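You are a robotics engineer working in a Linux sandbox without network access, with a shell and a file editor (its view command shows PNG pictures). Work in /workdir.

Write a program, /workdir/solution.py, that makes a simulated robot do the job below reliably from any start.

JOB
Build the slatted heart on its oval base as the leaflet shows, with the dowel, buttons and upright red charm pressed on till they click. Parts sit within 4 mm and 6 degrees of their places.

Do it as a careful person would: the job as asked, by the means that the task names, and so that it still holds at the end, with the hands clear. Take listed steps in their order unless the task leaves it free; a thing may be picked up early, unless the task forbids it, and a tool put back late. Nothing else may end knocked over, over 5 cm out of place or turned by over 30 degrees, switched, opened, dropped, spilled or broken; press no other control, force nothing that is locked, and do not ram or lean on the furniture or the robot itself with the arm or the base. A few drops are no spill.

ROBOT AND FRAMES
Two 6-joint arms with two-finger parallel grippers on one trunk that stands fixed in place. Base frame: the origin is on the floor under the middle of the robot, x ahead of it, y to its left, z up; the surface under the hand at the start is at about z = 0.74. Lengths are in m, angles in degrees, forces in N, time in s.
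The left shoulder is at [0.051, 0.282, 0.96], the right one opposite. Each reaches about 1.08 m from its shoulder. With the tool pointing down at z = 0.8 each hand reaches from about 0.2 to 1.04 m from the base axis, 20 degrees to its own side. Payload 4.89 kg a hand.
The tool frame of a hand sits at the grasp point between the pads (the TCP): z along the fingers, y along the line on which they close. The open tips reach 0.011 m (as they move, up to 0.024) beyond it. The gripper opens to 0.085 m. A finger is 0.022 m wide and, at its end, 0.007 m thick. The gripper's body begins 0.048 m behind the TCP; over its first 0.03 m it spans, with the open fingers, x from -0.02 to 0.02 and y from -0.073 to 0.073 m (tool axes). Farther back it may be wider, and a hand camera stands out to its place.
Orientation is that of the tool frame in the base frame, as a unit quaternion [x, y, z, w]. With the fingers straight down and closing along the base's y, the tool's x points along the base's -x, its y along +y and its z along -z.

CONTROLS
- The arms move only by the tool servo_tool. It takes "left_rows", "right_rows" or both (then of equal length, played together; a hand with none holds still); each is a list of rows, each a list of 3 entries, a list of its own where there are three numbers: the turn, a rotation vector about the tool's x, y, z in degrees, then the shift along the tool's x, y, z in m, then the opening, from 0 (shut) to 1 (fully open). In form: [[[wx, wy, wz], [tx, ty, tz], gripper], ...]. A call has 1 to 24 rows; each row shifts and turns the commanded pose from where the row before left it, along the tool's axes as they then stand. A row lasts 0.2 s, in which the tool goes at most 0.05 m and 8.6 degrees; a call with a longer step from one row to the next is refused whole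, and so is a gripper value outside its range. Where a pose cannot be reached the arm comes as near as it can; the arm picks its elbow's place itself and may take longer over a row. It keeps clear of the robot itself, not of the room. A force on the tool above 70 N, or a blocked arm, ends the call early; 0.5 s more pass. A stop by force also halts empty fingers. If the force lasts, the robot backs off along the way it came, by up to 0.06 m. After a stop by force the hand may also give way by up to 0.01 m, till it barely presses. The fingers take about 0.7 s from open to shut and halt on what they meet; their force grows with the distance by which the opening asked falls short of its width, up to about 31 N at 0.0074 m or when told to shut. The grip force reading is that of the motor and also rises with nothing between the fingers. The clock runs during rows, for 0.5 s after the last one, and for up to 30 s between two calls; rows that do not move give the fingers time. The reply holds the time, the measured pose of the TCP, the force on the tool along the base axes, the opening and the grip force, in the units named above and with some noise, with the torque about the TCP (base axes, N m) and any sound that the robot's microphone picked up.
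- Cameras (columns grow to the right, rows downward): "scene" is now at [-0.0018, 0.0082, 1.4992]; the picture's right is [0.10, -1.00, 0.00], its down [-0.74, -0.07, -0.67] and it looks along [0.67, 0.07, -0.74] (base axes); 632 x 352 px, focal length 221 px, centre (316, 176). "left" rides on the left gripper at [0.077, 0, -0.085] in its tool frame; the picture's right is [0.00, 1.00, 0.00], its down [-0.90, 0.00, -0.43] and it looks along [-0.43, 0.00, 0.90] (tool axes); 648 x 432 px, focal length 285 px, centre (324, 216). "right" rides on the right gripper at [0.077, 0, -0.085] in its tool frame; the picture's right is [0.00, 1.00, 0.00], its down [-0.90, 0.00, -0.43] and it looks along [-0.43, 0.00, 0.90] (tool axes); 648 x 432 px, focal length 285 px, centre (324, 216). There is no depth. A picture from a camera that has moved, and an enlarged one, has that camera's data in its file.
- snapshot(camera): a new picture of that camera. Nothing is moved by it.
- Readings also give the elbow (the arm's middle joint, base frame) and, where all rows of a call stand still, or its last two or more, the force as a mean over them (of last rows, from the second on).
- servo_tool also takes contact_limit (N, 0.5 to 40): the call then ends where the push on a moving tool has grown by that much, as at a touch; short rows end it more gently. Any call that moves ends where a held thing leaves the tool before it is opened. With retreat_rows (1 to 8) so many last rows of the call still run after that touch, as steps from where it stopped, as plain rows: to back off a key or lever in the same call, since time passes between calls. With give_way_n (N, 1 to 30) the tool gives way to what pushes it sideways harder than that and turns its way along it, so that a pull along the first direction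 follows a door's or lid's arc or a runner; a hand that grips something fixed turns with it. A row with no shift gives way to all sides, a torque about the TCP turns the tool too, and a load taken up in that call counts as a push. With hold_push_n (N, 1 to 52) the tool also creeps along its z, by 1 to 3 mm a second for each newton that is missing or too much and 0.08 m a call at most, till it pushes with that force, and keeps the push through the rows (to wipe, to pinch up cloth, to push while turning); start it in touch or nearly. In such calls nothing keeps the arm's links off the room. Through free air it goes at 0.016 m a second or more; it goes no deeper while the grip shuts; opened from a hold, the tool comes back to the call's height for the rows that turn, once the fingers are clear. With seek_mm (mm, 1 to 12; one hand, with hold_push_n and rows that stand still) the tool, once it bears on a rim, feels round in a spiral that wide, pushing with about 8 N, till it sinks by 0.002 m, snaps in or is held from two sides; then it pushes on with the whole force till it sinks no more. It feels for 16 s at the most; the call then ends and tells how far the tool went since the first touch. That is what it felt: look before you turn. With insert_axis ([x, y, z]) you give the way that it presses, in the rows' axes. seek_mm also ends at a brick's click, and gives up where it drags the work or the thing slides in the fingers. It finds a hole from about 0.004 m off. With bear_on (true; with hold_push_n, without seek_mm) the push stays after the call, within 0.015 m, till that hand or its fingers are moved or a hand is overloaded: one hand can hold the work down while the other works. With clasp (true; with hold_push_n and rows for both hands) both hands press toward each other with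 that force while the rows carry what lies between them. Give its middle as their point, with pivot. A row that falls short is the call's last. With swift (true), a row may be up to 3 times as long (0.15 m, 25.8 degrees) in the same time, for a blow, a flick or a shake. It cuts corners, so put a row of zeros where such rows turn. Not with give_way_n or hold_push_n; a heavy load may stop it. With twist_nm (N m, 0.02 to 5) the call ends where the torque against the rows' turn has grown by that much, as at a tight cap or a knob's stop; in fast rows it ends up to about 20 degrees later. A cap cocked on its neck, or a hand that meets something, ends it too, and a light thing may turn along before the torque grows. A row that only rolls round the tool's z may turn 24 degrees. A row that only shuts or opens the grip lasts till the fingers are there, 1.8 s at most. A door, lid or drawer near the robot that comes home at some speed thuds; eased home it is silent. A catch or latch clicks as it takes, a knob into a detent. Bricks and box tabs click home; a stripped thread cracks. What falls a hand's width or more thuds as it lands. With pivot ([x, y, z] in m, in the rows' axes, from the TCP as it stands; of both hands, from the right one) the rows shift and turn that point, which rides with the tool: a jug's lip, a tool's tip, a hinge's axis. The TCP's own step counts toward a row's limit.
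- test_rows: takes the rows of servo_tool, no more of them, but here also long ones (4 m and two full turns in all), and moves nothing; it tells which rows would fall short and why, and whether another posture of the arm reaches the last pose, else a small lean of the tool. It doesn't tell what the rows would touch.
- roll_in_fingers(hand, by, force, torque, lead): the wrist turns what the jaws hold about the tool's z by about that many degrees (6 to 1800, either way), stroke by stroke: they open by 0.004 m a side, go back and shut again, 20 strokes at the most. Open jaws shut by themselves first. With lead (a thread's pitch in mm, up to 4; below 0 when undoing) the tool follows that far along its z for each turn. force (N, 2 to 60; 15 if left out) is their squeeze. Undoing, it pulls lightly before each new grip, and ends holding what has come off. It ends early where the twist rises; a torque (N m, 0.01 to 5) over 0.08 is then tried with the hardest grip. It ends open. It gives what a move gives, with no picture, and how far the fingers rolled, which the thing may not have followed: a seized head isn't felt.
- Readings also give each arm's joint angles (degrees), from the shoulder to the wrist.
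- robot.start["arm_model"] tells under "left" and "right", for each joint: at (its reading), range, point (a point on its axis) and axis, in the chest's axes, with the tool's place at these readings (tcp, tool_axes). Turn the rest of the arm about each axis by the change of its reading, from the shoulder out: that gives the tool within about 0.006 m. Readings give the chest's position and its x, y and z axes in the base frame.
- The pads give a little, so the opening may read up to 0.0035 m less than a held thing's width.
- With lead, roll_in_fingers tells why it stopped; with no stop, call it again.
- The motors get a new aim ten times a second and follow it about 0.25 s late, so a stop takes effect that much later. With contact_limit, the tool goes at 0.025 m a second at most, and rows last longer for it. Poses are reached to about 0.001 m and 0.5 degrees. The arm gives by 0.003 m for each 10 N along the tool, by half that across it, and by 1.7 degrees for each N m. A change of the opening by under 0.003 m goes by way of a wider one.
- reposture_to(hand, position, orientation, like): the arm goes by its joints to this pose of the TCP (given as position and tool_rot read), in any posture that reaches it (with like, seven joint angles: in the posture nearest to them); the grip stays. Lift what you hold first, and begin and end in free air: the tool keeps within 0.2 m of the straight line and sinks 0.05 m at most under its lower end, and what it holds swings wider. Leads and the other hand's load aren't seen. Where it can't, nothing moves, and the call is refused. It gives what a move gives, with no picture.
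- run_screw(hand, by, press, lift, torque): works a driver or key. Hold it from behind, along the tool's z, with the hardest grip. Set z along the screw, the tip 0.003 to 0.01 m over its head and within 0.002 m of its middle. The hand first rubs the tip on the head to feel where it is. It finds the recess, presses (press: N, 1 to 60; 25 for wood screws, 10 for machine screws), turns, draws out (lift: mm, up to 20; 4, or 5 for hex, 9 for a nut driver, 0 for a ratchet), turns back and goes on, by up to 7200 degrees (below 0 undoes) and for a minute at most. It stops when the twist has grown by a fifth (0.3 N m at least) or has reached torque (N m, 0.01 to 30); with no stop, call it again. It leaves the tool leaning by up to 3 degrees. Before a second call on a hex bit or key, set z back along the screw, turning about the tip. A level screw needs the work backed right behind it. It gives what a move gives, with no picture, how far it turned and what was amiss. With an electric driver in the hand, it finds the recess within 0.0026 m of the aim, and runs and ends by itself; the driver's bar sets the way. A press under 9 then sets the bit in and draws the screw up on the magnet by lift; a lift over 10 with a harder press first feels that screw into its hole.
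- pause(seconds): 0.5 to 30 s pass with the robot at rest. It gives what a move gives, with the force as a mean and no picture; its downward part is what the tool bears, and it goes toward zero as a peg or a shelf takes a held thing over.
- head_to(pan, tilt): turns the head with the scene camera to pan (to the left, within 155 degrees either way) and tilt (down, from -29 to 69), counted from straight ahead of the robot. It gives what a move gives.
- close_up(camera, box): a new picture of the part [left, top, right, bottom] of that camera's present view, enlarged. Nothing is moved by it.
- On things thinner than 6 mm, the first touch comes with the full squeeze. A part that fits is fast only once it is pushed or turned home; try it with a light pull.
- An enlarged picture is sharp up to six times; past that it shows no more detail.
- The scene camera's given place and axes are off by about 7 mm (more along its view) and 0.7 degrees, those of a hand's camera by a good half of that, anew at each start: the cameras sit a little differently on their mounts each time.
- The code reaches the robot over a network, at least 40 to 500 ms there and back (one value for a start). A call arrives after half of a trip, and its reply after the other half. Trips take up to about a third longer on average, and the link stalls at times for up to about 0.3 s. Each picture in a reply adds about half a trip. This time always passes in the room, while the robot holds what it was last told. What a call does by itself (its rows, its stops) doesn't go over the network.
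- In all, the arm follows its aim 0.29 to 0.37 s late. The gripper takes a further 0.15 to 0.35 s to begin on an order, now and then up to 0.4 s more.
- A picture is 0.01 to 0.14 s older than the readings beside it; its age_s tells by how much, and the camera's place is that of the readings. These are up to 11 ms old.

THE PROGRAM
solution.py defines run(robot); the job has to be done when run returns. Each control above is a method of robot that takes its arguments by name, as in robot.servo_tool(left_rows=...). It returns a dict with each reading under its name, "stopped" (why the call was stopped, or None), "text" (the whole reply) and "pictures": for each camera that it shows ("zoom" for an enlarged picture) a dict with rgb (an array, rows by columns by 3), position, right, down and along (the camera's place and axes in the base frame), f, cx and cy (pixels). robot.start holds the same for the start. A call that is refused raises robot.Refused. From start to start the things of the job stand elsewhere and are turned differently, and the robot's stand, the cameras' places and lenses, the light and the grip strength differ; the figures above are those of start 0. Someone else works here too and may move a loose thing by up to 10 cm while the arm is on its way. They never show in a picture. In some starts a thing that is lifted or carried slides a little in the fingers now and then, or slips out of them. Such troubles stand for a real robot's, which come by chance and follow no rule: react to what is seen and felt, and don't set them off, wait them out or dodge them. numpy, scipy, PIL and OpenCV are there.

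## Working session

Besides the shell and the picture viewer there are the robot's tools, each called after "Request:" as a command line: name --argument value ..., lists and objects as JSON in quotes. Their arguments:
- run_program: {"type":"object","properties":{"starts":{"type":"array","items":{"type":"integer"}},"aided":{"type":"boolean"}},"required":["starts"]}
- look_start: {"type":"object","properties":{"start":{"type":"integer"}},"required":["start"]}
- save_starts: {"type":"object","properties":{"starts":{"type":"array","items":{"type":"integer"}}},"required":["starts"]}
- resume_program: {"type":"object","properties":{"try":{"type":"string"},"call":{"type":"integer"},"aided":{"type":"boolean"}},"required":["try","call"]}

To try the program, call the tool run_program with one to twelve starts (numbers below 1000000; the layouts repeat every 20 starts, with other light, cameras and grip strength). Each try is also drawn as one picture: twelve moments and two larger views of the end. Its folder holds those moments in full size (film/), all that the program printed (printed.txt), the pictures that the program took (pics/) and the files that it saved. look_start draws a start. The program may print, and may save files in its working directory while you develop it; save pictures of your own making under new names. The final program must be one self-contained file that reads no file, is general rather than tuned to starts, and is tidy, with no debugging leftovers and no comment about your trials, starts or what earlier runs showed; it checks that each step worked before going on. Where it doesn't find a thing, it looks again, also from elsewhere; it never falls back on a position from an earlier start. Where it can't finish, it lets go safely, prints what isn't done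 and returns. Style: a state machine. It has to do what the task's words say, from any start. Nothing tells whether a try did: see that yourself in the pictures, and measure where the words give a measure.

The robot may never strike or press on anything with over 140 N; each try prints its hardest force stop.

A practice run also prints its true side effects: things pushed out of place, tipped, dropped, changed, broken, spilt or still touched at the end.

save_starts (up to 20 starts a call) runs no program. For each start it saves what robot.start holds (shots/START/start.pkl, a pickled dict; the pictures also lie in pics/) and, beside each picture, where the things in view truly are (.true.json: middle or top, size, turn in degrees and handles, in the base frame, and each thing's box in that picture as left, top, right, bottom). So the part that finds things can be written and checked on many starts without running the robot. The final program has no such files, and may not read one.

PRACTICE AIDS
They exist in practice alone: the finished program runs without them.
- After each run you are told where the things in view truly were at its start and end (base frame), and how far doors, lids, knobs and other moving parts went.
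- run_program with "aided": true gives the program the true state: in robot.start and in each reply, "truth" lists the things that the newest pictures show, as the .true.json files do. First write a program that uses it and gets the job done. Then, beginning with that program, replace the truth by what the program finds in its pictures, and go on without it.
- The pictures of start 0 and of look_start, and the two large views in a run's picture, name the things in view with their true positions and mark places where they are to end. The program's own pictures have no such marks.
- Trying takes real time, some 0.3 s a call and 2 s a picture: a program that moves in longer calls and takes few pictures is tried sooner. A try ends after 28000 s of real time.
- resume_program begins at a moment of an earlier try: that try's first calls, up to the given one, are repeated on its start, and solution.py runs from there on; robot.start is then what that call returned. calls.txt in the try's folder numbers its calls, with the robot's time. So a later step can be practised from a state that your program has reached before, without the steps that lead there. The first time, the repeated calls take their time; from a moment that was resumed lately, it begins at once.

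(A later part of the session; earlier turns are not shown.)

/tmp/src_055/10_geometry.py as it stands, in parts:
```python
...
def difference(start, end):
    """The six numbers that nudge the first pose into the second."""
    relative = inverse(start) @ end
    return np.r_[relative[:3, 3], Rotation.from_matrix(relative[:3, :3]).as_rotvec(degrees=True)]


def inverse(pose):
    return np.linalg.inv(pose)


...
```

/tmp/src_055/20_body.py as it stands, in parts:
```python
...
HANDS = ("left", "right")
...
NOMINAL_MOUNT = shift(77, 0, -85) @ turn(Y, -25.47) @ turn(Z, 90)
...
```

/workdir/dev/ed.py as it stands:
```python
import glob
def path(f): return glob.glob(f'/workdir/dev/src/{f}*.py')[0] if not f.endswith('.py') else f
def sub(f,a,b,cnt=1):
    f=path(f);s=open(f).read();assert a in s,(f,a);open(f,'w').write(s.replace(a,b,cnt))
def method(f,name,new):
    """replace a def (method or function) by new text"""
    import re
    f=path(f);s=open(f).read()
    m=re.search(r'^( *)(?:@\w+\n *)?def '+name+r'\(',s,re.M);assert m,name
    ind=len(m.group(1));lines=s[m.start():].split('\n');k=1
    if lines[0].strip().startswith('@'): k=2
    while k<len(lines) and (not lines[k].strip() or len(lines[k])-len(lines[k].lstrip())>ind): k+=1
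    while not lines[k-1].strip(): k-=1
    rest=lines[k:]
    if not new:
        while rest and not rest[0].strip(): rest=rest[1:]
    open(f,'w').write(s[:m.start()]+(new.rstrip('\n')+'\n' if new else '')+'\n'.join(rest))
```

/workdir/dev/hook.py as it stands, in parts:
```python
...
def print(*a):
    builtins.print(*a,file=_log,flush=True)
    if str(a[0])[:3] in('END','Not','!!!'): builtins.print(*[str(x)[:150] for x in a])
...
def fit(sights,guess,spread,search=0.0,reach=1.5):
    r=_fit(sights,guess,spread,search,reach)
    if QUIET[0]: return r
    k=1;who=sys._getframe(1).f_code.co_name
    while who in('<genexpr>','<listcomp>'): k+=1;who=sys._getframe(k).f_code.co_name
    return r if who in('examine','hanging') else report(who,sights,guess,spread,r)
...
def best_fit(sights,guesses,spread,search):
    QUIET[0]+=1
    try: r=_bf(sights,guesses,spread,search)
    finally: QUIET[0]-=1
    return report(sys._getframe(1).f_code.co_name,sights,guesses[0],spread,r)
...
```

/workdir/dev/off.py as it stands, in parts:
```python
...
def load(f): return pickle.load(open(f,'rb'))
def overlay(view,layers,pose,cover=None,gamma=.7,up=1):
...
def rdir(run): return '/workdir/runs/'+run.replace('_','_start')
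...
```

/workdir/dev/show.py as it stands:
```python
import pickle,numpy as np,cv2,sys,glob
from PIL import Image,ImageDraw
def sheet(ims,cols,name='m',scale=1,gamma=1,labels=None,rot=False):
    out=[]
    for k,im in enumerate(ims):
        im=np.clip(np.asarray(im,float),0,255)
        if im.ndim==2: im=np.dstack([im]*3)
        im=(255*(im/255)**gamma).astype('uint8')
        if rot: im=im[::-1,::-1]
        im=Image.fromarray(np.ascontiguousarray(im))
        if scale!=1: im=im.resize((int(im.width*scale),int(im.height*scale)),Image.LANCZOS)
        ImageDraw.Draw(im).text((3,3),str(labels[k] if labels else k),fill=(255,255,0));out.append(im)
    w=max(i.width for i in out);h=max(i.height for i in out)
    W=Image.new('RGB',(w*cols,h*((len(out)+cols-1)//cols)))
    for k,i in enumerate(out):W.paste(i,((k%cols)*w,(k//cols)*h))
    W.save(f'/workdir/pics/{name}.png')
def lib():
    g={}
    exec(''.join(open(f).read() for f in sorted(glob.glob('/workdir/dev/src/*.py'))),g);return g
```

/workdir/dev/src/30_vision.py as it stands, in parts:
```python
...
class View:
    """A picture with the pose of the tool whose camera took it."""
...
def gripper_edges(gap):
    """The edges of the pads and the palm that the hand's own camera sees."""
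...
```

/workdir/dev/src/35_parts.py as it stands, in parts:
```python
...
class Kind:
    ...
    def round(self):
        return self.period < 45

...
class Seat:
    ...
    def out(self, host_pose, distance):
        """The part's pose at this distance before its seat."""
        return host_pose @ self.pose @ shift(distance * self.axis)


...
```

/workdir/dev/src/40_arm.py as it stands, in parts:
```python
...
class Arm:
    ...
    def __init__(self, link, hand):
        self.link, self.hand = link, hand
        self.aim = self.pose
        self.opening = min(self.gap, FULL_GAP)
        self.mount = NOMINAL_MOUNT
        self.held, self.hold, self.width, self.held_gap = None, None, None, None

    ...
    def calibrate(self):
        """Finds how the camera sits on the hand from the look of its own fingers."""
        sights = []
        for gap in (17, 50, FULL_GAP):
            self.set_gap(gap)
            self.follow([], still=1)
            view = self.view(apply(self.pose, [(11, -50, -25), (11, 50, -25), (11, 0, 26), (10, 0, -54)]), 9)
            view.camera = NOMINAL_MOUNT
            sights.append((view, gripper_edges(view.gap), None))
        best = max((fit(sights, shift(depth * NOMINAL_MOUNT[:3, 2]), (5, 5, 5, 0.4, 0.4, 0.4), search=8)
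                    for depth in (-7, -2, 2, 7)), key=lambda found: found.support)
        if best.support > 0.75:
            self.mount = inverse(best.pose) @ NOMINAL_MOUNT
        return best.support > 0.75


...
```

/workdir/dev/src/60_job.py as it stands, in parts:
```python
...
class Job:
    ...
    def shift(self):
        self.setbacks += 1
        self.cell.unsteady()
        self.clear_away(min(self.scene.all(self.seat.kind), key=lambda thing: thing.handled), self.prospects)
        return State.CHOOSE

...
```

```bash
cd /workdir; cat > /tmp/m.py <<'E'
exec(open('/workdir/dev/off.py').read())
import os
for r in sorted(glob.glob('/workdir/runs/05[2-6]_start*')):
    try: d=load(r+'/states.pkl')[0]
    except Exception as e: continue
    print(os.path.basename(r), *[difference(NOMINAL_MOUNT,d['arms'][h]['mount']).round(1) for h in HANDS])
E
python3 /tmp/m.py; head -40 runs/056_start34/calls.txt | cut -c1-150
```

```text
052_start10 [-1.1 -0.8 -6.7 -0.2 -0.3  0.2] [-1.7 -0.2 -1.7  0.1  0.1  0. ]
053_start60 [ 0.8  4.3 -3.2 -0.  -0.1 -0.3] [-0.1 -3.2  3.4  0.1 -0.2 -0.3]
053_start61 [ 0.5 -0.1 -2.2 -0.1 -0.1  0.2] [ 1.9  1.1 -1.1 -0.1 -0.3 -0.2]
053_start65 [ 1.3  0.9  5.5 -0.1  0.3  0.2] [ 1.6 -0.4 -1.1 -0.1  0.6  0. ]
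053_start66 [ 0.1 -0.9 -0.3 -0.2 -0.3  0.3] [ 0.5 -0.4  3.9 -0.3 -0.3 -0.3]
053_start68 [-2.9  0.2  5.1  0.2  0.2  0. ] [ 1.  -0.5 -3.9 -0.2  0.1 -0. ]
053_start69 [-3.7  1.4 -2.1  0.   0.1 -0.1] [ 1.2 -2.5  2.9 -0.  -0.2 -0.3]
053_start71 [ 1.5  5.   0.4 -0.2 -0.  -0.2] [ 0.7  0.6 -2.6 -0.4  0.1 -0.2]
053_start72 [-1.1  3.3  3.8  0.4 -0.2 -0.4] [ 2.7  4.7 -0.6 -0.1 -0.4  0.5]
053_start73 [ 1.6  0.1  5.6  0.3 -0.3 -0.1] [ 1.1  3.1  4.8 -0.1  0.4 -0.1]
053_start74 [-2.3 -0.2  8.  -0.2  0.3  0.3] [ 3.1 -1.5 -4.6 -0.2  0.2 -0.5]
053_start76 [-1.6 -2.7 -0.   0.5 -0.1 -0.2] [-0.2 -1.3  1.1  0.6  0.2  0.1]
053_start79 [ 3.  -3.1  6.1  0.2  0.4  0.1] [-0.5 -4.9  7.2 -0.  -0.1  0.1]
054_start60 [ 0.8  4.3 -3.2 -0.1 -0.1 -0.3] [-0.  -3.3  3.3  0.  -0.2 -0.3]
054_start61 [ 0.5 -0.2 -2.2 -0.1 -0.1  0.2] [ 1.9  0.8 -1.3 -0.2 -0.3 -0.2]
054_start66 [ 0.1 -0.7 -0.2 -0.2 -0.3  0.3] [ 0.5 -0.4  3.9 -0.3 -0.3 -0.3]
054_start69 [-3.7  1.4 -2.1  0.   0.1 -0.1] [ 1.2 -2.4  2.9  0.  -0.2 -0.3]
054_start72 [-1.1  3.6  3.9  0.5 -0.2 -0.4] [ 2.6  4.9 -0.4  0.  -0.3  0.5]
054_start74 [-2.3 -0.3  8.1 -0.3  0.3  0.3] [ 3.1 -1.  -4.3  0.   0.2 -0.5]
055_start10 [-1.1 -0.8 -6.7 -0.2 -0.3  0.2] [-1.7 -0.1 -1.6  0.1  0.1  0. ]
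055_start15 [-2.6  0.8  4.9 -0.   0.1  0.1] [-1.1  0.5  1.8  0.2 -0.1 -0.2]
055_start17 [ 0.8 -3.3 -9.2  0.2  0.1  0.1] [ 2.2 -0.1  5.8 -0.2 -0.3  0.1]
055_start18 [-2.3  1.2  5.6 -0.2  0.1 -0.1] [ 3.4 -3.9  4.4  0.1 -0.1  0.3]
055_start2 [-0.2 -3.6 -1.4 -0.1 -0.1  0.3] [-1.7  0.8  3.9 -0.2 -0.1 -0.3]
055_start21 [1.8 0.3 3.2 0.2 0.1 0. ] [-0.8  1.1 -7.1 -0.2  0.2  0.3]
055_start25 [ 2.1 -0.8  4.1 -0.2 -0.2  0.1] [-2.3  1.1 -2.3  0.5  0.  -0.2]
055_start28 [-2.1 -3.9 -0.6 -0.1  0.6  0.5] [-1.7  3.2  0.9  0.3 -0.4 -0.1]
055_start3 [ 0.4  3.7 -0.5  0.5  0.1 -0.1] [ 3.9  4.9  5.4  0.1 -0.4  0.1]
055_start33 [-1.3 -1.3  4.6 -0.5  0.   0.3] [-2.4  0.1 -4.   0.1  0.2  0.2]
055_start4 [ 4.5 -5.4  0.   0.1 -0.3  0.1] [ 3.7 -4.   0.1  0.1 -0.2  0. ]
055_start7 [0.1 4.2 1.6 0.3 0.1 0. ] [ 5.6  3.9  5.1 -0.3  0.2  0.1]
056_start20 [-1.8  5.   1.7 -0.1  0.1  0.3] [-0.2  1.8 -9.4 -0.1  0.4  0. ]
056_start23 [ 0.9  0.9  0.3 -0.4  0.6  0. ] [ 0.5 -2.5 -5.3 -0.   0.1  0.3]
056_start24 [ 0.  -0.5  9.8  0.1  0.  -0. ] [2.6 1.4 1.7 0.2 0.2 0. ]
056_start26 [-2.4  2.9  2.1 -0.1 -0.4 -0. ] [-1.7  0.8  2.4 -0.8 -0.3  0.1]
056_start27 [ 3.4  2.9  0.5  0.2  0.1 -0.2] [-0.9 -2.2  5.   0.1  0.  -0.1]
056_start29 [ 2.4 -2.3 -6.1  0.   0.1 -0.1] [-1.4 -1.6  4.2  0.  -0.1  0.2]
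056_start31 [ 5.1 -2.1 11.  -0.2  0.2 -0.2] [-2.7 -3.9 -2.1  0.2 -0.1  0.2]
056_start32 [ 1.3  1.1 -0.9 -0.3  0.  -0.5] [-1.2 -1.2  7.7  0.3  0.2  0.5]
056_start34 [-0.  0. -0.  0.  0.  0.] [-2.6  2.8  3.8 -0.1  0.2  0.4]
056_start36 [1.3 3.7 6.5 0.  0.2 0.1] [ 0.2  1.2  0.6 -0.  -0.   0.2]
056_start37 [-2.2 -1.3  6.1  0.2 -0.2  0.2] [-4.6  1.   2.4  0.2  0.1 -0.1]
056_start39 [ 5.2 -0.1  4.2 -0.2 -0.3 -0.2] [ 0.8  1.1 -5.2  0.1 -0.  -0.1]
1 1.5 s servo_tool
2 2.9 s servo_tool
3 5.7 s servo_tool
4 7.2 s servo_tool
5 8.9 s servo_tool
6 9.9 s servo_tool
7 10.0 s close_up
8 11.4 s servo_tool
9 12.3 s servo_tool
10 12.4 s close_up
11 14.0 s servo_tool
12 14.9 s servo_tool
13 15.0 s close_up
14 18.1 s servo_tool
15 19.8 s servo_tool
16 20.8 s servo_tool
17 20.8 s close_up
18 22.4 s servo_tool
19 23.4 s servo_tool
20 23.5 s close_up
21 24.9 s servo_tool
22 25.8 s servo_tool
23 25.9 s close_up
24 28.5 s servo_tool
25 31.3 s servo_tool
26 33.4 s servo_tool
27 34.4 s servo_tool
28 34.4 s close_up
29 36.0 s servo_tool
30 37.0 s servo_tool
31 37.0 s close_up
32 38.6 s servo_tool
33 39.6 s servo_tool
34 39.7 s close_up
35 40.2 s snapshot
36 42.9 s servo_tool
37 42.9 s snapshot
38 44.7 s servo_tool
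39 47.7 s servo_tool
40 47.8 s snapshot
```

```bash
cd /workdir; ls runs/056_start34/pics | head -30; cat runs/056_start34/pics/007_zoom.json; cat dev/hook.py | head -80; cat dev/show.py
```

```text
000_left.json
000_left.png
000_right.json
000_right.png
000_scene.json
000_scene.png
008_zoom.json
008_zoom.png
012_zoom.json
012_zoom.png
015_zoom.json
015_zoom.png
020_zoom.json
020_zoom.png
024_zoom.json
024_zoom.png
027_zoom.json
027_zoom.png
034_zoom.json
034_zoom.png
037_zoom.json
037_zoom.png
041_zoom.json
041_zoom.png
042_right.json
042_right.png
044_right.json
044_right.png
048_left.json
048_left.png


# ---- dev hooks
import pickle,time as _time,os,sys
np.set_printoptions(precision=2,suppress=True,linewidth=220)
import builtins
_log=open('log.txt','w')
def print(*a):
    builtins.print(*a,file=_log,flush=True)
    if str(a[0])[:3] in('END','Not','!!!'): builtins.print(*[str(x)[:150] for x in a])
LOG=[];NCALL=[0];JOB=[None]
def vdict(v): return dict(rgb=v.rgb.astype('uint8'),f=v.f,centre=v.centre,tool=v.tool,camera=v.camera,gap=v.gap)
_call=Link.call
def call(self,control,**a):
    NCALL[0]+=1;r=_call(self,control,**a)
    h='left' if 'left_rows' in a or a.get('hand')=='left' else 'right'
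    for k in r:
        if 'out of reach' in k: print('   SHORT',NCALL[0],r[k],r['left_joint angles'],r['right_joint angles'])
    if len(a.get(h+'_rows',[]))==1 and not any(a[h+'_rows'][0][0]+a[h+'_rows'][0][1]) and r[h+'_grip_force']>8: print('   gap',round(a[h+'_rows'][0][2]*85,1),'->',r[h+'_finger_gap'])
    if 'contact_limit' in a or r['stopped'] or r.get('heard') or 'hold_push_n' in a or 'give_way_n' in a:
        print(f"   #{NCALL[0]} t{r['time']} {h[0]} n{len(a.get(h+'_rows',[]))} p",np.array(r[h+'_position'])*1000,'F',r[h+'_wrist_force'],'g',r[h+'_finger_gap'],r.get('heard',''),(r['stopped'] or '')[:18].replace('stopped in','STOP'),(r['stopped'] or '').split(':')[-1][:60] if 'as much as' not in (r['stopped'] or 'as much as') else '','| o',np.array(r[OTHER[h]+'_position'])*1000)
    return r
Link.call=call
_pic=Link.picture
def pic(self,*a,**k):
    NCALL[0]+=1;c=self.clicks;r=_pic(self,*a,**k)
    if c!=self.clicks: print('   SOUND in a picture call',self.clicks-c)
    return r
Link.picture=pic
_fit=fit;NF=[0];_seen={}
def fit(sights,guess,spread,search=0.0,reach=1.5):
    r=_fit(sights,guess,spread,search,reach)
    if QUIET[0]: return r
    k=1;who=sys._getframe(1).f_code.co_name
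    while who in('<genexpr>','<listcomp>'): k+=1;who=sys._getframe(k).f_code.co_name
    return r if who in('examine','hanging') else report(who,sights,guess,spread,r)
def report(who,sights,guess,spread,r):
    if who in('calibrate','find_trays','find_leaflet'): return r
    NF[0]+=1
    print(f'  fit{NF[0]} #{NCALL[0]} {who} s{r.support:.2f} d',difference(guess,r.pose),'at',place(r.pose).round(1))
    v,layers,cover=sights[-1];im=(255*(v.rgb.clip(0,255)/255)**.75).astype('uint8')
    P,N=outline_samples(v,layers,r.pose,cover)
    if len(P):
        px=v.project(apply(r.pose,P));m,c=nearest_edges(cv2.GaussianBlur(v.rgb,(0,0),.9),px,N,3)
        for p,mm,cc in zip(px,m,c): im[int(round(p[1])),int(round(p[0]))]=(0,255,0) if abs(mm)<1.2 and cc>4 else (255,0,255)
    if globals().get('KEEP',True) and (not _seen.get('v') is v):
        pickle.dump(dict(view=vdict(v),cover=None if cover is None else np.packbits(cover>0),guess=guess,pose=r.pose,layers=pack(layers),spread=spread),open(f'v{NF[0]:03d}.pkl','wb'))
    _seen['v']=v
    cv2.imwrite(f'f{NF[0]:03d}_{who}.jpg',im[...,::-1],[1,92])
    return r
def pack(layers): return [([(type(s).__name__,s.__dict__) for s in l.shapes],l.pose,l.counts) for l in layers]
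def kind_name(k): return k and k.name
KINDS={k.name:k for k in(*PARTS,HOLDER,DOWEL,STAND,*globals().get('ODD_KINDS',()))}
def dump(job,state):
    c=job.cell;s=c.scene
    return dict(clicks=c.link.clicks,fastened=[(LEAFLET_ORDER.index(q),a.hand,p) for q,a,p in job.fastened],call=NCALL[0],state=state,step=job.step,site=job.site,steadier=c.steadier and c.steadier.hand,arm=job.arm and job.arm.hand,
      arms={h:dict(aim=a.aim,opening=a.opening,mount=a.mount,held=kind_name(a.held),hold=a.hold,width=a.width,held_gap=a.held_gap) for h,a in c.arms.items()},
      lens={h:dict(f=l['f'],cx=l['cx'],cy=l['cy']) for h,l in c.link.lens.items()},
      scene=s and dict(trays=[t.pose for t in s.trays],leaflet=s.leaflet.pose,edge=s.edge,dih=s.dowel_in_holder,loose=[(t.kind.name,t.pose,t.quality) for t in s.loose],built=[(t.kind.name,t.pose) for t in s.built]))
def wrap_state(name):
    f=getattr(Job,name)
    def g(self):
        t=_time.process_time()
        if name=='choose':
            LOG.append(dump(self,name));pickle.dump(LOG,open('states.pkl','wb'))
        print(f"== {name} step {self.step} #{NCALL[0]} t{self.cell.link.last['time']} cpu{t:.0f}")
        try: return f(self)
        except Trouble: raise
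        except Exception:
            import traceback;print(traceback.format_exc());print('!!! Error');raise
    setattr(Job,name,g)
for _s in State:
    if _s is not State.DONE and hasattr(Job,_s.name.lower()): wrap_state(_s.name.lower())
_mf=Cell.misfit
def mf(self,*a):
    r=_mf(self,*a);print('misfit',r and np.round(r,1));return r
Cell.misfit=mf
_tw=Cell.twist
def tw(self,*a):
    r=_tw(self,*a);print('twist',r);return r
import pickle,numpy as np,cv2,sys,glob
from PIL import Image,ImageDraw
def sheet(ims,cols,name='m',scale=1,gamma=1,labels=None,rot=False):
    out=[]
    for k,im in enumerate(ims):
        im=np.clip(np.asarray(im,float),0,255)
        if im.ndim==2: im=np.dstack([im]*3)
        im=(255*(im/255)**gamma).astype('uint8')
        if rot: im=im[::-1,::-1]
        im=Image.fromarray(np.ascontiguousarray(im))
        if scale!=1: im=im.resize((int(im.width*scale),int(im.height*scale)),Image.LANCZOS)
        ImageDraw.Draw(im).text((3,3),str(labels[k] if labels else k),fill=(255,255,0));out.append(im)
    w=max(i.width for i in out);h=max(i.height for i in out)
    W=Image.new('RGB',(w*cols,h*((len(out)+cols-1)//cols)))
    for k,i in enumerate(out):W.paste(i,((k%cols)*w,(k//cols)*h))
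    W.save(f'/workdir/pics/{name}.png')
def lib():
    g={}
    exec(''.join(open(f).read() for f in sorted(glob.glob('/workdir/dev/src/*.py'))),g);return gcat: runs/056_start34/pics/007_zoom.json: No such file or directory
```

```bash
cd /workdir; cat > /tmp/c.py <<'E'
exec(open('/workdir/dev/off.py').read())
def cal_sights(run,k=0):
    fs=sorted(glob.glob(rdir(run)+'/pics/*_zoom.png'))[3*k:3*k+3];out=[]
    for f,gap in zip(fs,(17,50,85)):
        j=json.load(open(f[:-3]+'json'));j['rgb']=np.array(Image.open(f).convert('RGB'))
        v=View(j,np.eye(4),NOMINAL_MOUNT,gap);out.append((v,gripper_edges(gap),None))
    return out
if __name__=='__main__':
  ims=[]
  for k in(0,1):
    S=cal_sights('056_34',k)
    fits=[fit(S, shift(depth * NOMINAL_MOUNT[:3, 2]), (5, 5, 5, 0.4, 0.4, 0.4), search=8) for depth in (-17,-12,-7,-2,2,7,12,17)]
    for f in fits: print(round(f.support,2),difference(NOMINAL_MOUNT,inverse(f.pose)@NOMINAL_MOUNT))
    b=max(fits,key=lambda f:f.support)
    ims+=[overlay(v,L,b.pose) for v,L,_ in S]
  sheet(ims,3,scale=.7)
E
python3 /tmp/c.py
```

```text
0.99 [-1.67 -1.2  15.16  0.07 -0.31  0.11]
0.99 [-1.67 -1.2  15.16  0.07 -0.31  0.11]
0.68 [-1.73  2.77  6.9   0.11 -0.28  0.12]
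0.68 [-1.71  2.94  6.59  0.13 -0.29  0.11]
0.46 [-1.82  5.72  0.68  0.11 -0.23  0.11]
0.17 [-0.44  4.31 -6.1   0.03 -0.14 -0.31]
0.2 [ -4.5    1.45 -10.45  -0.01   0.2   -0.3 ]
0.14 [ -0.51  -3.75 -18.92   0.01  -0.     0.15]
0.9 [-1.89 -0.93 15.28  0.2  -0.2   0.08]
0.9 [-1.91 -0.93 15.28  0.2  -0.19  0.08]
0.72 [-2.27  1.29 12.14  0.85 -0.08 -0.07]
0.52 [-2.2   5.5   2.96  0.68 -0.08  0.01]
0.56 [-1.65  6.14  1.41  0.61 -0.25  0.25]
0.29 [-3.69  0.39 -7.02 -0.01 -0.26  0.37]
0.21 [ -2.12  -0.22 -11.84  -0.19   0.14   0.03]
0.22 [  1.26   4.48 -14.88   0.17   0.05  -0.16]
```

View /workdir/pics/m.png

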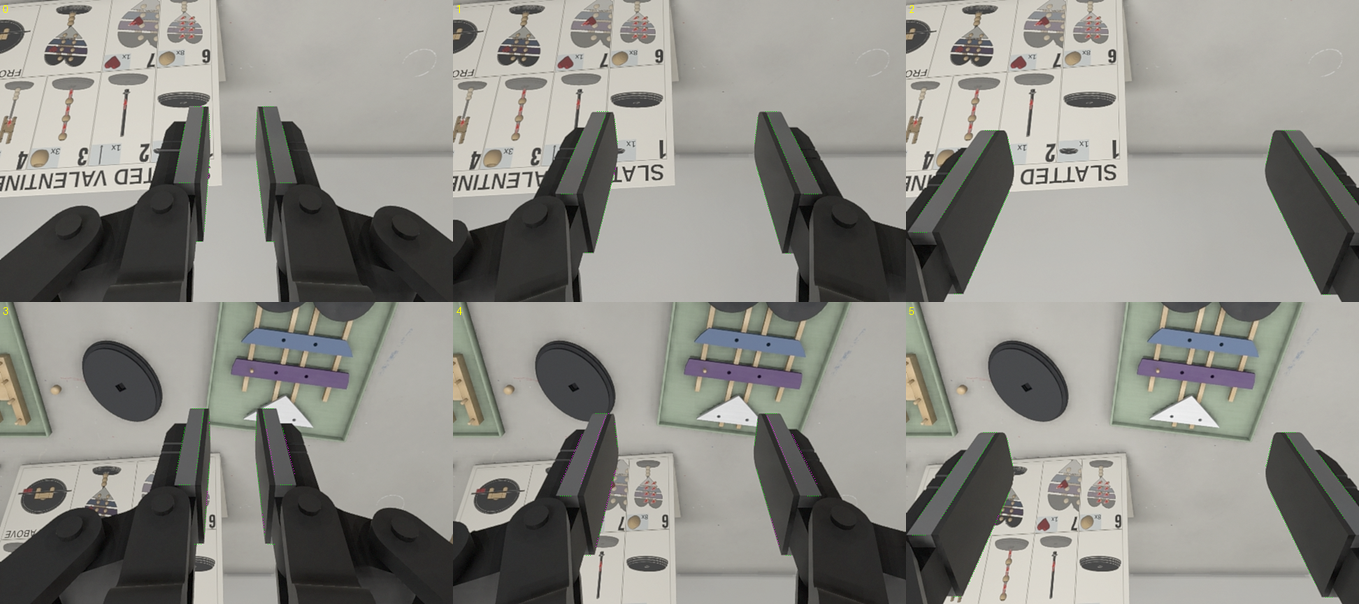

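```bash
cd /workdir; cat > /tmp/e.py <<'E'
exec(open('/workdir/dev/ed.py').read())
sub('40','''        best = max((fit(sights, shift(depth * NOMINAL_MOUNT[:3, 2]), (5, 5, 5, 0.4, 0.4, 0.4), search=8)
                    for depth in (-7, -2, 2, 7)), key=lambda found: found.support)
        if best.support > 0.75:
            self.mount = inverse(best.pose) @ NOMINAL_MOUNT
        return best.support > 0.75
''','''        guesses = [shift(depth * NOMINAL_MOUNT[:3, 2]) for depth in np.linspace(-22.5, 22.5, 10)]
        best = best_fit(sights, guesses, (5, 5, 5, 0.4, 0.4, 0.4), 8)
        if best.support < 0.9:
            aside = [best.pose @ shift(NOMINAL_MOUNT[:3, :2] @ way) for way in itertools.product((-7, 0, 7), repeat=2)]
            best = max(best, best_fit(sights, aside, (5, 5, 5, 0.4, 0.4, 0.4), 8), key=lambda found: found.support)
        if best.support > self.mount_support:
            self.mount, self.mount_support = inverse(best.pose) @ NOMINAL_MOUNT, best.support
        return best.support > 0.8
''')
sub('40','''        self.mount = NOMINAL_MOUNT
''','''        self.mount, self.mount_support = NOMINAL_MOUNT, 0.5
''')
sub('40','''"""Finds how the camera sits on the hand from the look of its own fingers."""''','''"""Finds how the camera sits on the hand from the look of its own fingers; returns whether that is sure."""''')
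E
python3 /tmp/e.py
cat > /tmp/c2.py <<'E'
import sys;__name__='x'
exec(open('/tmp/c.py').read())
import os
for r in sorted(glob.glob('/workdir/runs/05[356]_start*'))[int(sys.argv[1])::2]:
    run=os.path.basename(r).replace('start','');d=load(r+'/states.pkl')[0]
    for k,h in enumerate(HANDS):
        if run=='056_34' and k: k=2
        S=cal_sights(run,k);t=time.time()
        b=best_fit(S,[shift(depth * NOMINAL_MOUNT[:3, 2]) for depth in np.linspace(-22.5, 22.5, 10)],(5,5,5,.4,.4,.4),8)
        print(run,h,round(b.support,2),difference(d['arms'][h]['mount'],inverse(b.pose)@NOMINAL_MOUNT).round(1),round(time.time()-t,1))
E
(python3 /tmp/c2.py 0 > /tmp/o0 & python3 /tmp/c2.py 1 > /tmp/o1; wait; cat /tmp/o0 /tmp/o1)
```

```text
053_60 left 0.98 [ 0.  -0.3 -0.2 -0.1 -0.   0. ] 1.6
053_60 right 0.99 [ 0.   0.   0.1 -0.  -0.   0. ] 1.6
053_65 left 0.99 [ 0.   0.2  0.1  0.1 -0.   0. ] 1.5
053_65 right 0.99 [ 0.1  0.2  0.2  0.1 -0.   0. ] 1.5
053_68 left 0.99 [-0.1 -0.2 -0.4 -0.1  0.  -0. ] 1.3
053_68 right 0.99 [-0.1  0.7  0.3  0.3  0.1 -0. ] 1.4
053_71 left 0.99 [-0.1  0.3  0.2  0.1  0.  -0. ] 1.4
053_71 right 0.99 [ 0.1  0.7  0.4  0.2 -0.   0.1] 1.8
053_73 left 1.0 [-0.   0.   0.3 -0.   0.  -0. ] 1.4
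053_73 right 0.99 [ 0.1  0.6  0.3  0.3 -0.   0. ] 1.7
053_76 left 1.0 [ 0.2  0.1  0.4 -0.  -0.1  0. ] 1.2
053_76 right 0.99 [-0.2 -0.2  0.4 -0.2  0.1 -0. ] 1.2
055_10 left 0.98 [-0.   0.2  0.2  0.   0.  -0. ] 1.2
055_10 right 1.0 [-0.1 -0.3 -0.1 -0.1  0.  -0. ] 1.6
055_17 left 0.97 [-0.   0.3  0.1  0.1  0.  -0. ] 1.5
055_17 right 0.99 [-0.2  0.4 -0.1  0.2  0.1 -0. ] 1.3
055_2 left 1.0 [ 0.   0.3  0.1  0.1 -0.  -0. ] 1.2
055_2 right 0.97 [ 0.3  0.3 -0.2  0.2 -0.1  0.1] 1.8
055_25 left 0.99 [ 0.  -0.2 -0.4 -0.1 -0.   0. ] 1.7
055_25 right 0.98 [-0.   0.4  0.2  0.1  0.   0. ] 1.6
055_3 left 1.0 [-0.1 -0.6 -0.3 -0.3  0.  -0. ] 1.6
055_3 right 0.99 [-0.2  0.2  0.2  0.   0.1 -0. ] 1.6
055_4 left 0.99 [-0.1 -0.   0.5 -0.1  0.  -0. ] 1.4
055_4 right 0.99 [-0.   0.   0.3 -0.   0.  -0. ] 1.8
056_20 left 0.98 [-0.   0.3  0.3  0.1 -0.  -0. ] 1.8
056_20 right 0.99 [-0.   0.4  0.2  0.2  0.  -0. ] 1.5
056_24 left 0.97 [-0.1 -0.1 -0.5 -0.   0.  -0. ] 1.4
056_24 right 0.99 [ 0.2 -0.2 -0.  -0.1 -0.1  0. ] 1.4
056_27 left 0.99 [-0. -0. -0. -0.  0. -0.] 1.3
056_27 right 0.99 [-0.  -0.1 -0.2 -0.  -0.  -0. ] 1.3
056_31 left 0.99 [-0.   0.   0.1 -0.   0.  -0. ] 1.3
056_31 right 0.99 [-0.  -0.  -0.1 -0.   0.   0. ] 1.2
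056_34 left 0.99 [-1.7 -1.2 15.2  0.1 -0.3  0.1] 1.2
056_34 right 1.0 [ 0.   0.3  0.2  0.1 -0.   0. ] 1.2
056_37 left 0.91 [-0.2  0.2  0.3  0.1  0.1 -0.1] 1.3
056_37 right 0.99 [ 0.  -0.4 -0.2 -0.2 -0.  -0. ] 1.3
053_61 left 0.94 [-0.2  0.2  0.1  0.1  0.1 -0.1] 1.5
053_61 right 0.99 [-0.1  0.1 -0.   0.1  0.  -0. ] 1.6
053_66 left 0.99 [ 0.   0.5  0.2  0.2 -0.   0. ] 1.4
053_66 right 0.99 [-0.2  0.5  0.2  0.2  0.1 -0. ] 1.8
053_69 left 0.99 [-0.  -0.3 -0.1 -0.1  0.  -0. ] 1.6
053_69 right 0.99 [-0.  -0.1  0.2 -0.1  0.   0. ] 1.7
053_72 left 1.0 [ 0.   0.4  0.2  0.1 -0.  -0. ] 1.5
053_72 right 1.0 [ 0.   0.5  0.3  0.2 -0.   0. ] 1.6
053_74 left 0.99 [ 0.  -0.1  0.3 -0.1 -0.  -0. ] 1.2
053_74 right 1.0 [-0.   0.6  0.4  0.2  0.   0. ] 1.3
053_79 left 0.99 [ 0.  -0.1  0.4 -0.2 -0.  -0. ] 1.6
053_79 right 0.99 [ 0.1  0.  -0.   0.  -0.   0. ] 1.7
055_15 left 0.99 [-0.  -0.2  0.1 -0.2  0.   0. ] 1.5
055_15 right 0.94 [ 0.3  0.5  0.2  0.2 -0.1  0.1] 1.3
055_18 left 0.93 [ 0.2  0.1  0.1  0.  -0.1  0. ] 1.3
055_18 right 1.0 [ 0.1 -0.2 -0.4 -0.  -0.   0. ] 1.4
055_21 left 0.92 [-0.1  0.3  0.1  0.1  0.  -0. ] 1.3
055_21 right 1.0 [ 0.   0.3  0.2  0.1 -0.  -0. ] 1.3
055_28 left 1.0 [ 0.   0.1  0.5 -0.  -0.   0. ] 1.3
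055_28 right 0.94 [-0.5  0.2  0.1  0.1  0.2 -0.1] 1.5
055_33 left 1.0 [-0.  -0.1 -0.5 -0.   0.   0. ] 1.2
055_33 right 0.98 [ 0.3  0.  -0.   0.  -0.1  0.1] 1.6
055_7 left 0.99 [ 0.   0.1  0.1  0.  -0.  -0. ] 1.6
055_7 right 0.99 [ 0.  -0.2 -0.1 -0.1 -0.   0. ] 1.8
056_23 left 1.0 [-0.   0.7  0.3  0.3  0.  -0. ] 1.6
056_23 right 1.0 [-0.   0.6  0.3  0.2  0.   0. ] 1.6
056_26 left 0.99 [ 0.2 -0.2 -0.1 -0.1 -0.1  0.1] 1.5
056_26 right 0.99 [-0.1  0.7  0.3  0.3  0.  -0. ] 1.5
056_29 left 0.94 [-0.1  0.5  0.2  0.2  0.  -0. ] 1.4
056_29 right 0.99 [-0.  -0.   0.3 -0.1  0.   0. ] 1.4
056_32 left 0.92 [ 0.4  0.4  0.2  0.2 -0.2  0.1] 1.4
056_32 right 0.91 [ 0.2 -0.3  0.  -0.2 -0.1  0.1] 1.3
056_36 left 0.99 [-0. -0. -0.  0.  0. -0.] 1.2
056_36 right 0.98 [-0.   0.3  0.2  0.1  0.   0. ] 1.4
056_39 left 0.91 [-0.5  0.3  0.   0.2  0.2 -0.1] 1.4
056_39 right 1.0 [-0.1 -0.4 -0.2 -0.2  0.  -0. ] 1.2
```

```bash
cd /workdir; grep -n "INJECT\|Could not" runs/056_start31/log.txt | head; sed -n '/== fetch step 7/,$p' runs/056_start31/log.txt | head -120 | cut -c1-200
```

```text
150:INJECT drop purple slat 0 13 [661. 374. 832.]
152:Could not put the part in its place: the purple slat is not where it was.
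222:Could not pick the next part up: the button is not where it was.
226:Could not pick the next part up: the left arm finds no free way.
230:Could not pick the next part up: the left arm finds no free way.
234:Could not pick the next part up: the left arm finds no free way.
238:Could not pick the next part up: the left arm finds no free way.
242:Could not pick the next part up: the left arm finds no free way.
246:Could not pick the next part up: the left arm finds no free way.
250:Could not pick the next part up: the left arm finds no free way.
== fetch step 7 #349 t558.3 cpu29
  fit49 #353 locate s0.87 d [-0.02 -0.23  0.   -0.    0.    2.12] at [658.5 328.4 753. ]
face down False
  fit50 #357 locate s0.97 d [-0.26  0.15  0.    0.    0.    0.02] at [658.7 328.6 753. ]
   #364 t585.3 l n12 p [661.  372.5 772.1] F [-0.1, 0.1, 0.2] g 0.0423    | o [587.2  79.5 968.4]
   gap 20.7 -> 0.0312
== mount step 7 #367 t589.1 cpu30
INJECT drop purple slat 0 13 [661. 374. 832.]
   gap 0.0 -> 0.0
Could not put the part in its place: the purple slat is not where it was.
== recover step 7 #369 t593.8 cpu31
== choose step 7 #372 t599.1 cpu32
== fetch step 7 #372 t599.1 cpu32
  fit51 #374 locate s0.87 d [ 0.15  0.31  0.    0.   -0.    0.35] at [654.3 305.2 753. ]
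  fit52 #378 examine s0.98 d [ 0.04  0.19 -0.37  0.91  0.2   0.05] at [654.1 305.3 754.5]
face down False
  fit53 #382 locate s0.97 d [-1.01  0.04 -0.   -0.    0.   -0.02] at [654.3 306.3 754.5]
   #389 t623.6 l n12 p [650.5 267.5 776.3] F [0.2, -0.3, 0.0] g 0.042    | o [587.1  79.5 968.4]
   gap 20.7 -> 0.031
== mount step 7 #392 t627.5 cpu35
  fit54 #395 measure_hold s0.81 d [ 0.23  0.35  0.01 -0.05  0.57 -0.05] at [508.8  39.1 966.5]
  fit55 #395 measure_hold s0.92 d [ 0.3   0.37  0.38 -0.04  0.46 -0.04] at [509.1  38.9 966.5]
  fit56 #396 measure_host s0.74 d [-0.33  0.59  0.52 -0.77  0.23 -0.17] at [584.7  79.8 953.6]
  fit57 #397 measure_host s0.79 d [ 0.03  0.   -0.    0.   -0.   -0.  ] at [584.7  79.8 953.6]
   #399 t641.8 l n17 p [531.4  42.9 967.1] F [-1.3, -0.9, -1.2] g 0.031  STOP row 14   | o [587.8  79.6 968.4]
  fit58 #401 measure_hold s0.87 d [ 0.08  0.04  0.01 -0.03  0.4  -0.03] at [507.5  37.2 965.3]
  fit59 #402 measure_host s0.73 d [-0.36 -0.06 -0.29 -0.1   0.06  0.01] at [585.   80.1 953.5]
  fit60 #403 measure_host s0.78 d [ 0.02 -0.   -0.    0.   -0.   -0.  ] at [585.   80.1 953.5]
   #406 t650.8 l n15 p [537.5  42.4 966.9] F [-0.2, -0.5, -1.3] g 0.031    | o [587.9  79.5 968.5]
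   #407 t651.9 l n2 p [540.2  43.  966.7] F [-1.2, -2.2, -0.7] g 0.031    | o [587.9  79.8 968.4]
   gap 0.0 -> 0.0002
== push step 7 #411 t657.0 cpu38
   gap 0.0 -> 0.0002
   #416 t664.5 l n8 p [534.1  77.4 964.9] F [-0.7, 0.2, -0.3] g 0.0002    | o [587.9  79.5 968.2]
== check step 7 #421 t672.9 cpu38
  fit61 #422 misfit s0.97 d [-0.5  -0.87 -0.76  0.03 -0.04 -0.  ] at [567.7  80.8 965.1]
misfit [1.  0.1]
== choose step 8 #422 t672.9 cpu38
== fetch step 8 #422 t672.9 cpu38
  fit62 #426 locate s0.84 d [ 0.38 -0.38  0.    0.    0.    2.11] at [520.8 338.  753. ]
   #430 t691.4 l n12 p [531.8 389.2 769.2] F [0.0, 0.3, 0.5] g 0.0633    | o [587.9  79.5 968.2]
   gap 42.5 -> 0.0527
== mount step 8 #433 t695.6 cpu39
  fit63 #435 measure_hold s0.76 d [-0.35 -0.03 -0.    0.05  0.29  0.05] at [ 515.2  132.8 1016.1]
  fit64 #435 measure_hold s0.82 d [-0.24 -0.21 -0.96 -0.02  0.73 -0.01] at [ 514.5  132.1 1016.3]
  fit65 #436 measure_host s0.73 d [ 0.46 -1.08 -1.25 -0.11 -0.75  0.33] at [586.2  79.6 952.4]
  fit66 #437 measure_host s0.75 d [ 0.1   0.68 -0.    0.    0.    0.  ] at [586.2  79.5 953.1]
   #440 t709.3 l n14 p [ 545.   133.1 1015.5] F [-0.8, 0.6, 0.2] g 0.0527    | o [587.9  79.6 968.1]
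   #441 t710.4 l n2 p [ 546.9  132.9 1015.3] F [0.2, 1.0, 0.2] g 0.0527    | o [587.9  79.6 968.1]
   gap 0.0 -> 0.0002
== push step 8 #445 t716.1 cpu41
   gap 0.0 -> 0.0002
   #450 t724.3 l n10 p [ 538.2   81.8 1010.2] F [-1.0, -2.3, -0.4] g 0.0002    | o [588.2  79.6 968.1]
== check step 8 #455 t732.9 cpu41
  fit67 #456 misfit s0.89 d [ 0.31  0.24 -1.16 -0.06  0.2  -0.68] at [ 569.5   80.3 1009.8]
misfit [0.4 0.7]
== choose step 9 #456 t732.9 cpu41
== fetch step 9 #456 t732.9 cpu49
  fit68 #460 locate s0.95 d [-2.14  1.77  0.    0.    0.   -0.  ] at [ 449.9 -321.2  740. ]
  fit69 #460 measure_trays s1.00 d [ 0.   -0.64 -0.    0.   -0.    0.07] at [ 638.9 -308.7  740. ]
hole 1.04
   #467 t759.4 l n7 p [ 450.7 -319.6  766.8] F [0.1, -0.5, 0.0] g 0.0273    | o [587.7  79.5 968.4]
   gap 6.0 -> 0.015
== mount step 9 #470 t763.3 cpu51
   gap 6.0 -> 0.015
  fit70 #473 measure_hold s1.00 d [ 0.1  -0.02 -0.02  0.    0.09  0.  ] at [ 509.   109.2 1010.1]
  fit71 #474 measure_host s0.72 d [-0.28 -0.59  0.16 -1.54  0.58 -0.73] at [586.1  79.8 952.5]
  fit72 #475 measure_host s0.87 d [ 0.1   0.58  0.    0.    0.   -0.  ] at [586.1  79.7 953.1]
   #481 t780.4 l n14 p [ 534.4  107.1 1010. ] F [-0.6, 1.2, 2.7] g 0.015    | o [587.8  79.4 968.3]
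   #484 t785.5 l n5 p [ 537.5  107.3 1010.6] F [-2.8, 1.2, 3.5] g 0.015 snap   | o [587.9  79.4 968.3]
== check step 9 #487 t789.8 cpu52
  fit73 #488 misfit s1.00 d [-0.29 -0.27  0.75  0.06 -0.01 -0.  ] at [ 563.1  107.2 1009.9]
misfit [0.4 0.1]
== choose step 10 #488 t789.8 cpu52
== fetch step 10 #488 t789.8 cpu57
  fit74 #492 locate s0.00 d [ 0.05  0.06 -0.   -0.    0.   -0.  ] at [ 540.4 -305.6  745. ]
  fit75 #496 examine s0.00 d [ 0.03 -0.31  0.03 -0.   -0.    0.  ] at [ 543.1 -309.6  745.3]
  fit76 #496 examine s0.00 d [ 0.08 -0.65  0.28  0.    0.    0.07] at [ 539.8 -308.2  745.4]
  fit77 #496 examine s0.00 d [ 0.06 -0.14  0.11  0.    0.   -0.02] at [ 540.4 -309.   745.3]
Could not pick the next part up: the button is not where it was.
== recover step 10 #496 t807.0 cpu61
== choose step 10 #502 t826.4 cpu64
== fetch step 10 #502 t826.4 cpu70
Could not pick the next part up: the left arm finds no free way.
== recover step 10 #503 t835.2 cpu78
== choose step 10 #503 t835.2 cpu78
== fetch step 10 #503 t835.2 cpu85
Could not pick the next part up: the left arm finds no free way.
== recover step 10 #503 t835.2 cpu92
== choose step 10 #503 t835.2 cpu92
== fetch step 10 #503 t835.2 cpu97
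Could not pick the next part up: the left arm finds no free way.
== recover step 10 #503 t835.2 cpu105
== choose step 10 #503 t835.2 cpu105
== fetch step 10 #503 t835.2 cpu112
Could not pick the next part up: the left arm finds no free way.
== recover step 10 #503 t835.2 cpu119
== choose step 10 #503 t835.2 cpu119
== fetch step 10 #503 t835.2 cpu126
Could not pick the next part up: the left arm finds no free way.
== recover step 10 #503 t835.2 cpu136
== choose step 10 #503 t835.2 cpu136
== fetch step 10 #503 t835.2 cpu143
Could not pick the next part up: the left arm finds no free way.
== recover step 10 #503 t835.2 cpu153
== choose step 10 #503 t835.2 cpu153
== fetch step 10 #503 t835.2 cpu160
Could not pick the next part up: the left arm finds no free way.
== recover step 10 #503 t835.2 cpu169
== choose step 10 #503 t835.2 cpu169
== fetch step 10 #503 t835.2 cpu178
Could not pick the next part up: the left arm finds no free way.
== recover step 10 #503 t835.2 cpu187
== choose step 10 #503 t835.2 cpu187
== fetch step 10 #503 t835.2 cpu196
Could not pick the next part up: the left arm finds no free way.
== recover step 10 #503 t835.2 cpu208
== choose step 10 #503 t835.2 cpu208
== fetch step 10 #503 t835.2 cpu217
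Could not pick the next part up: the left arm finds no free way.
```

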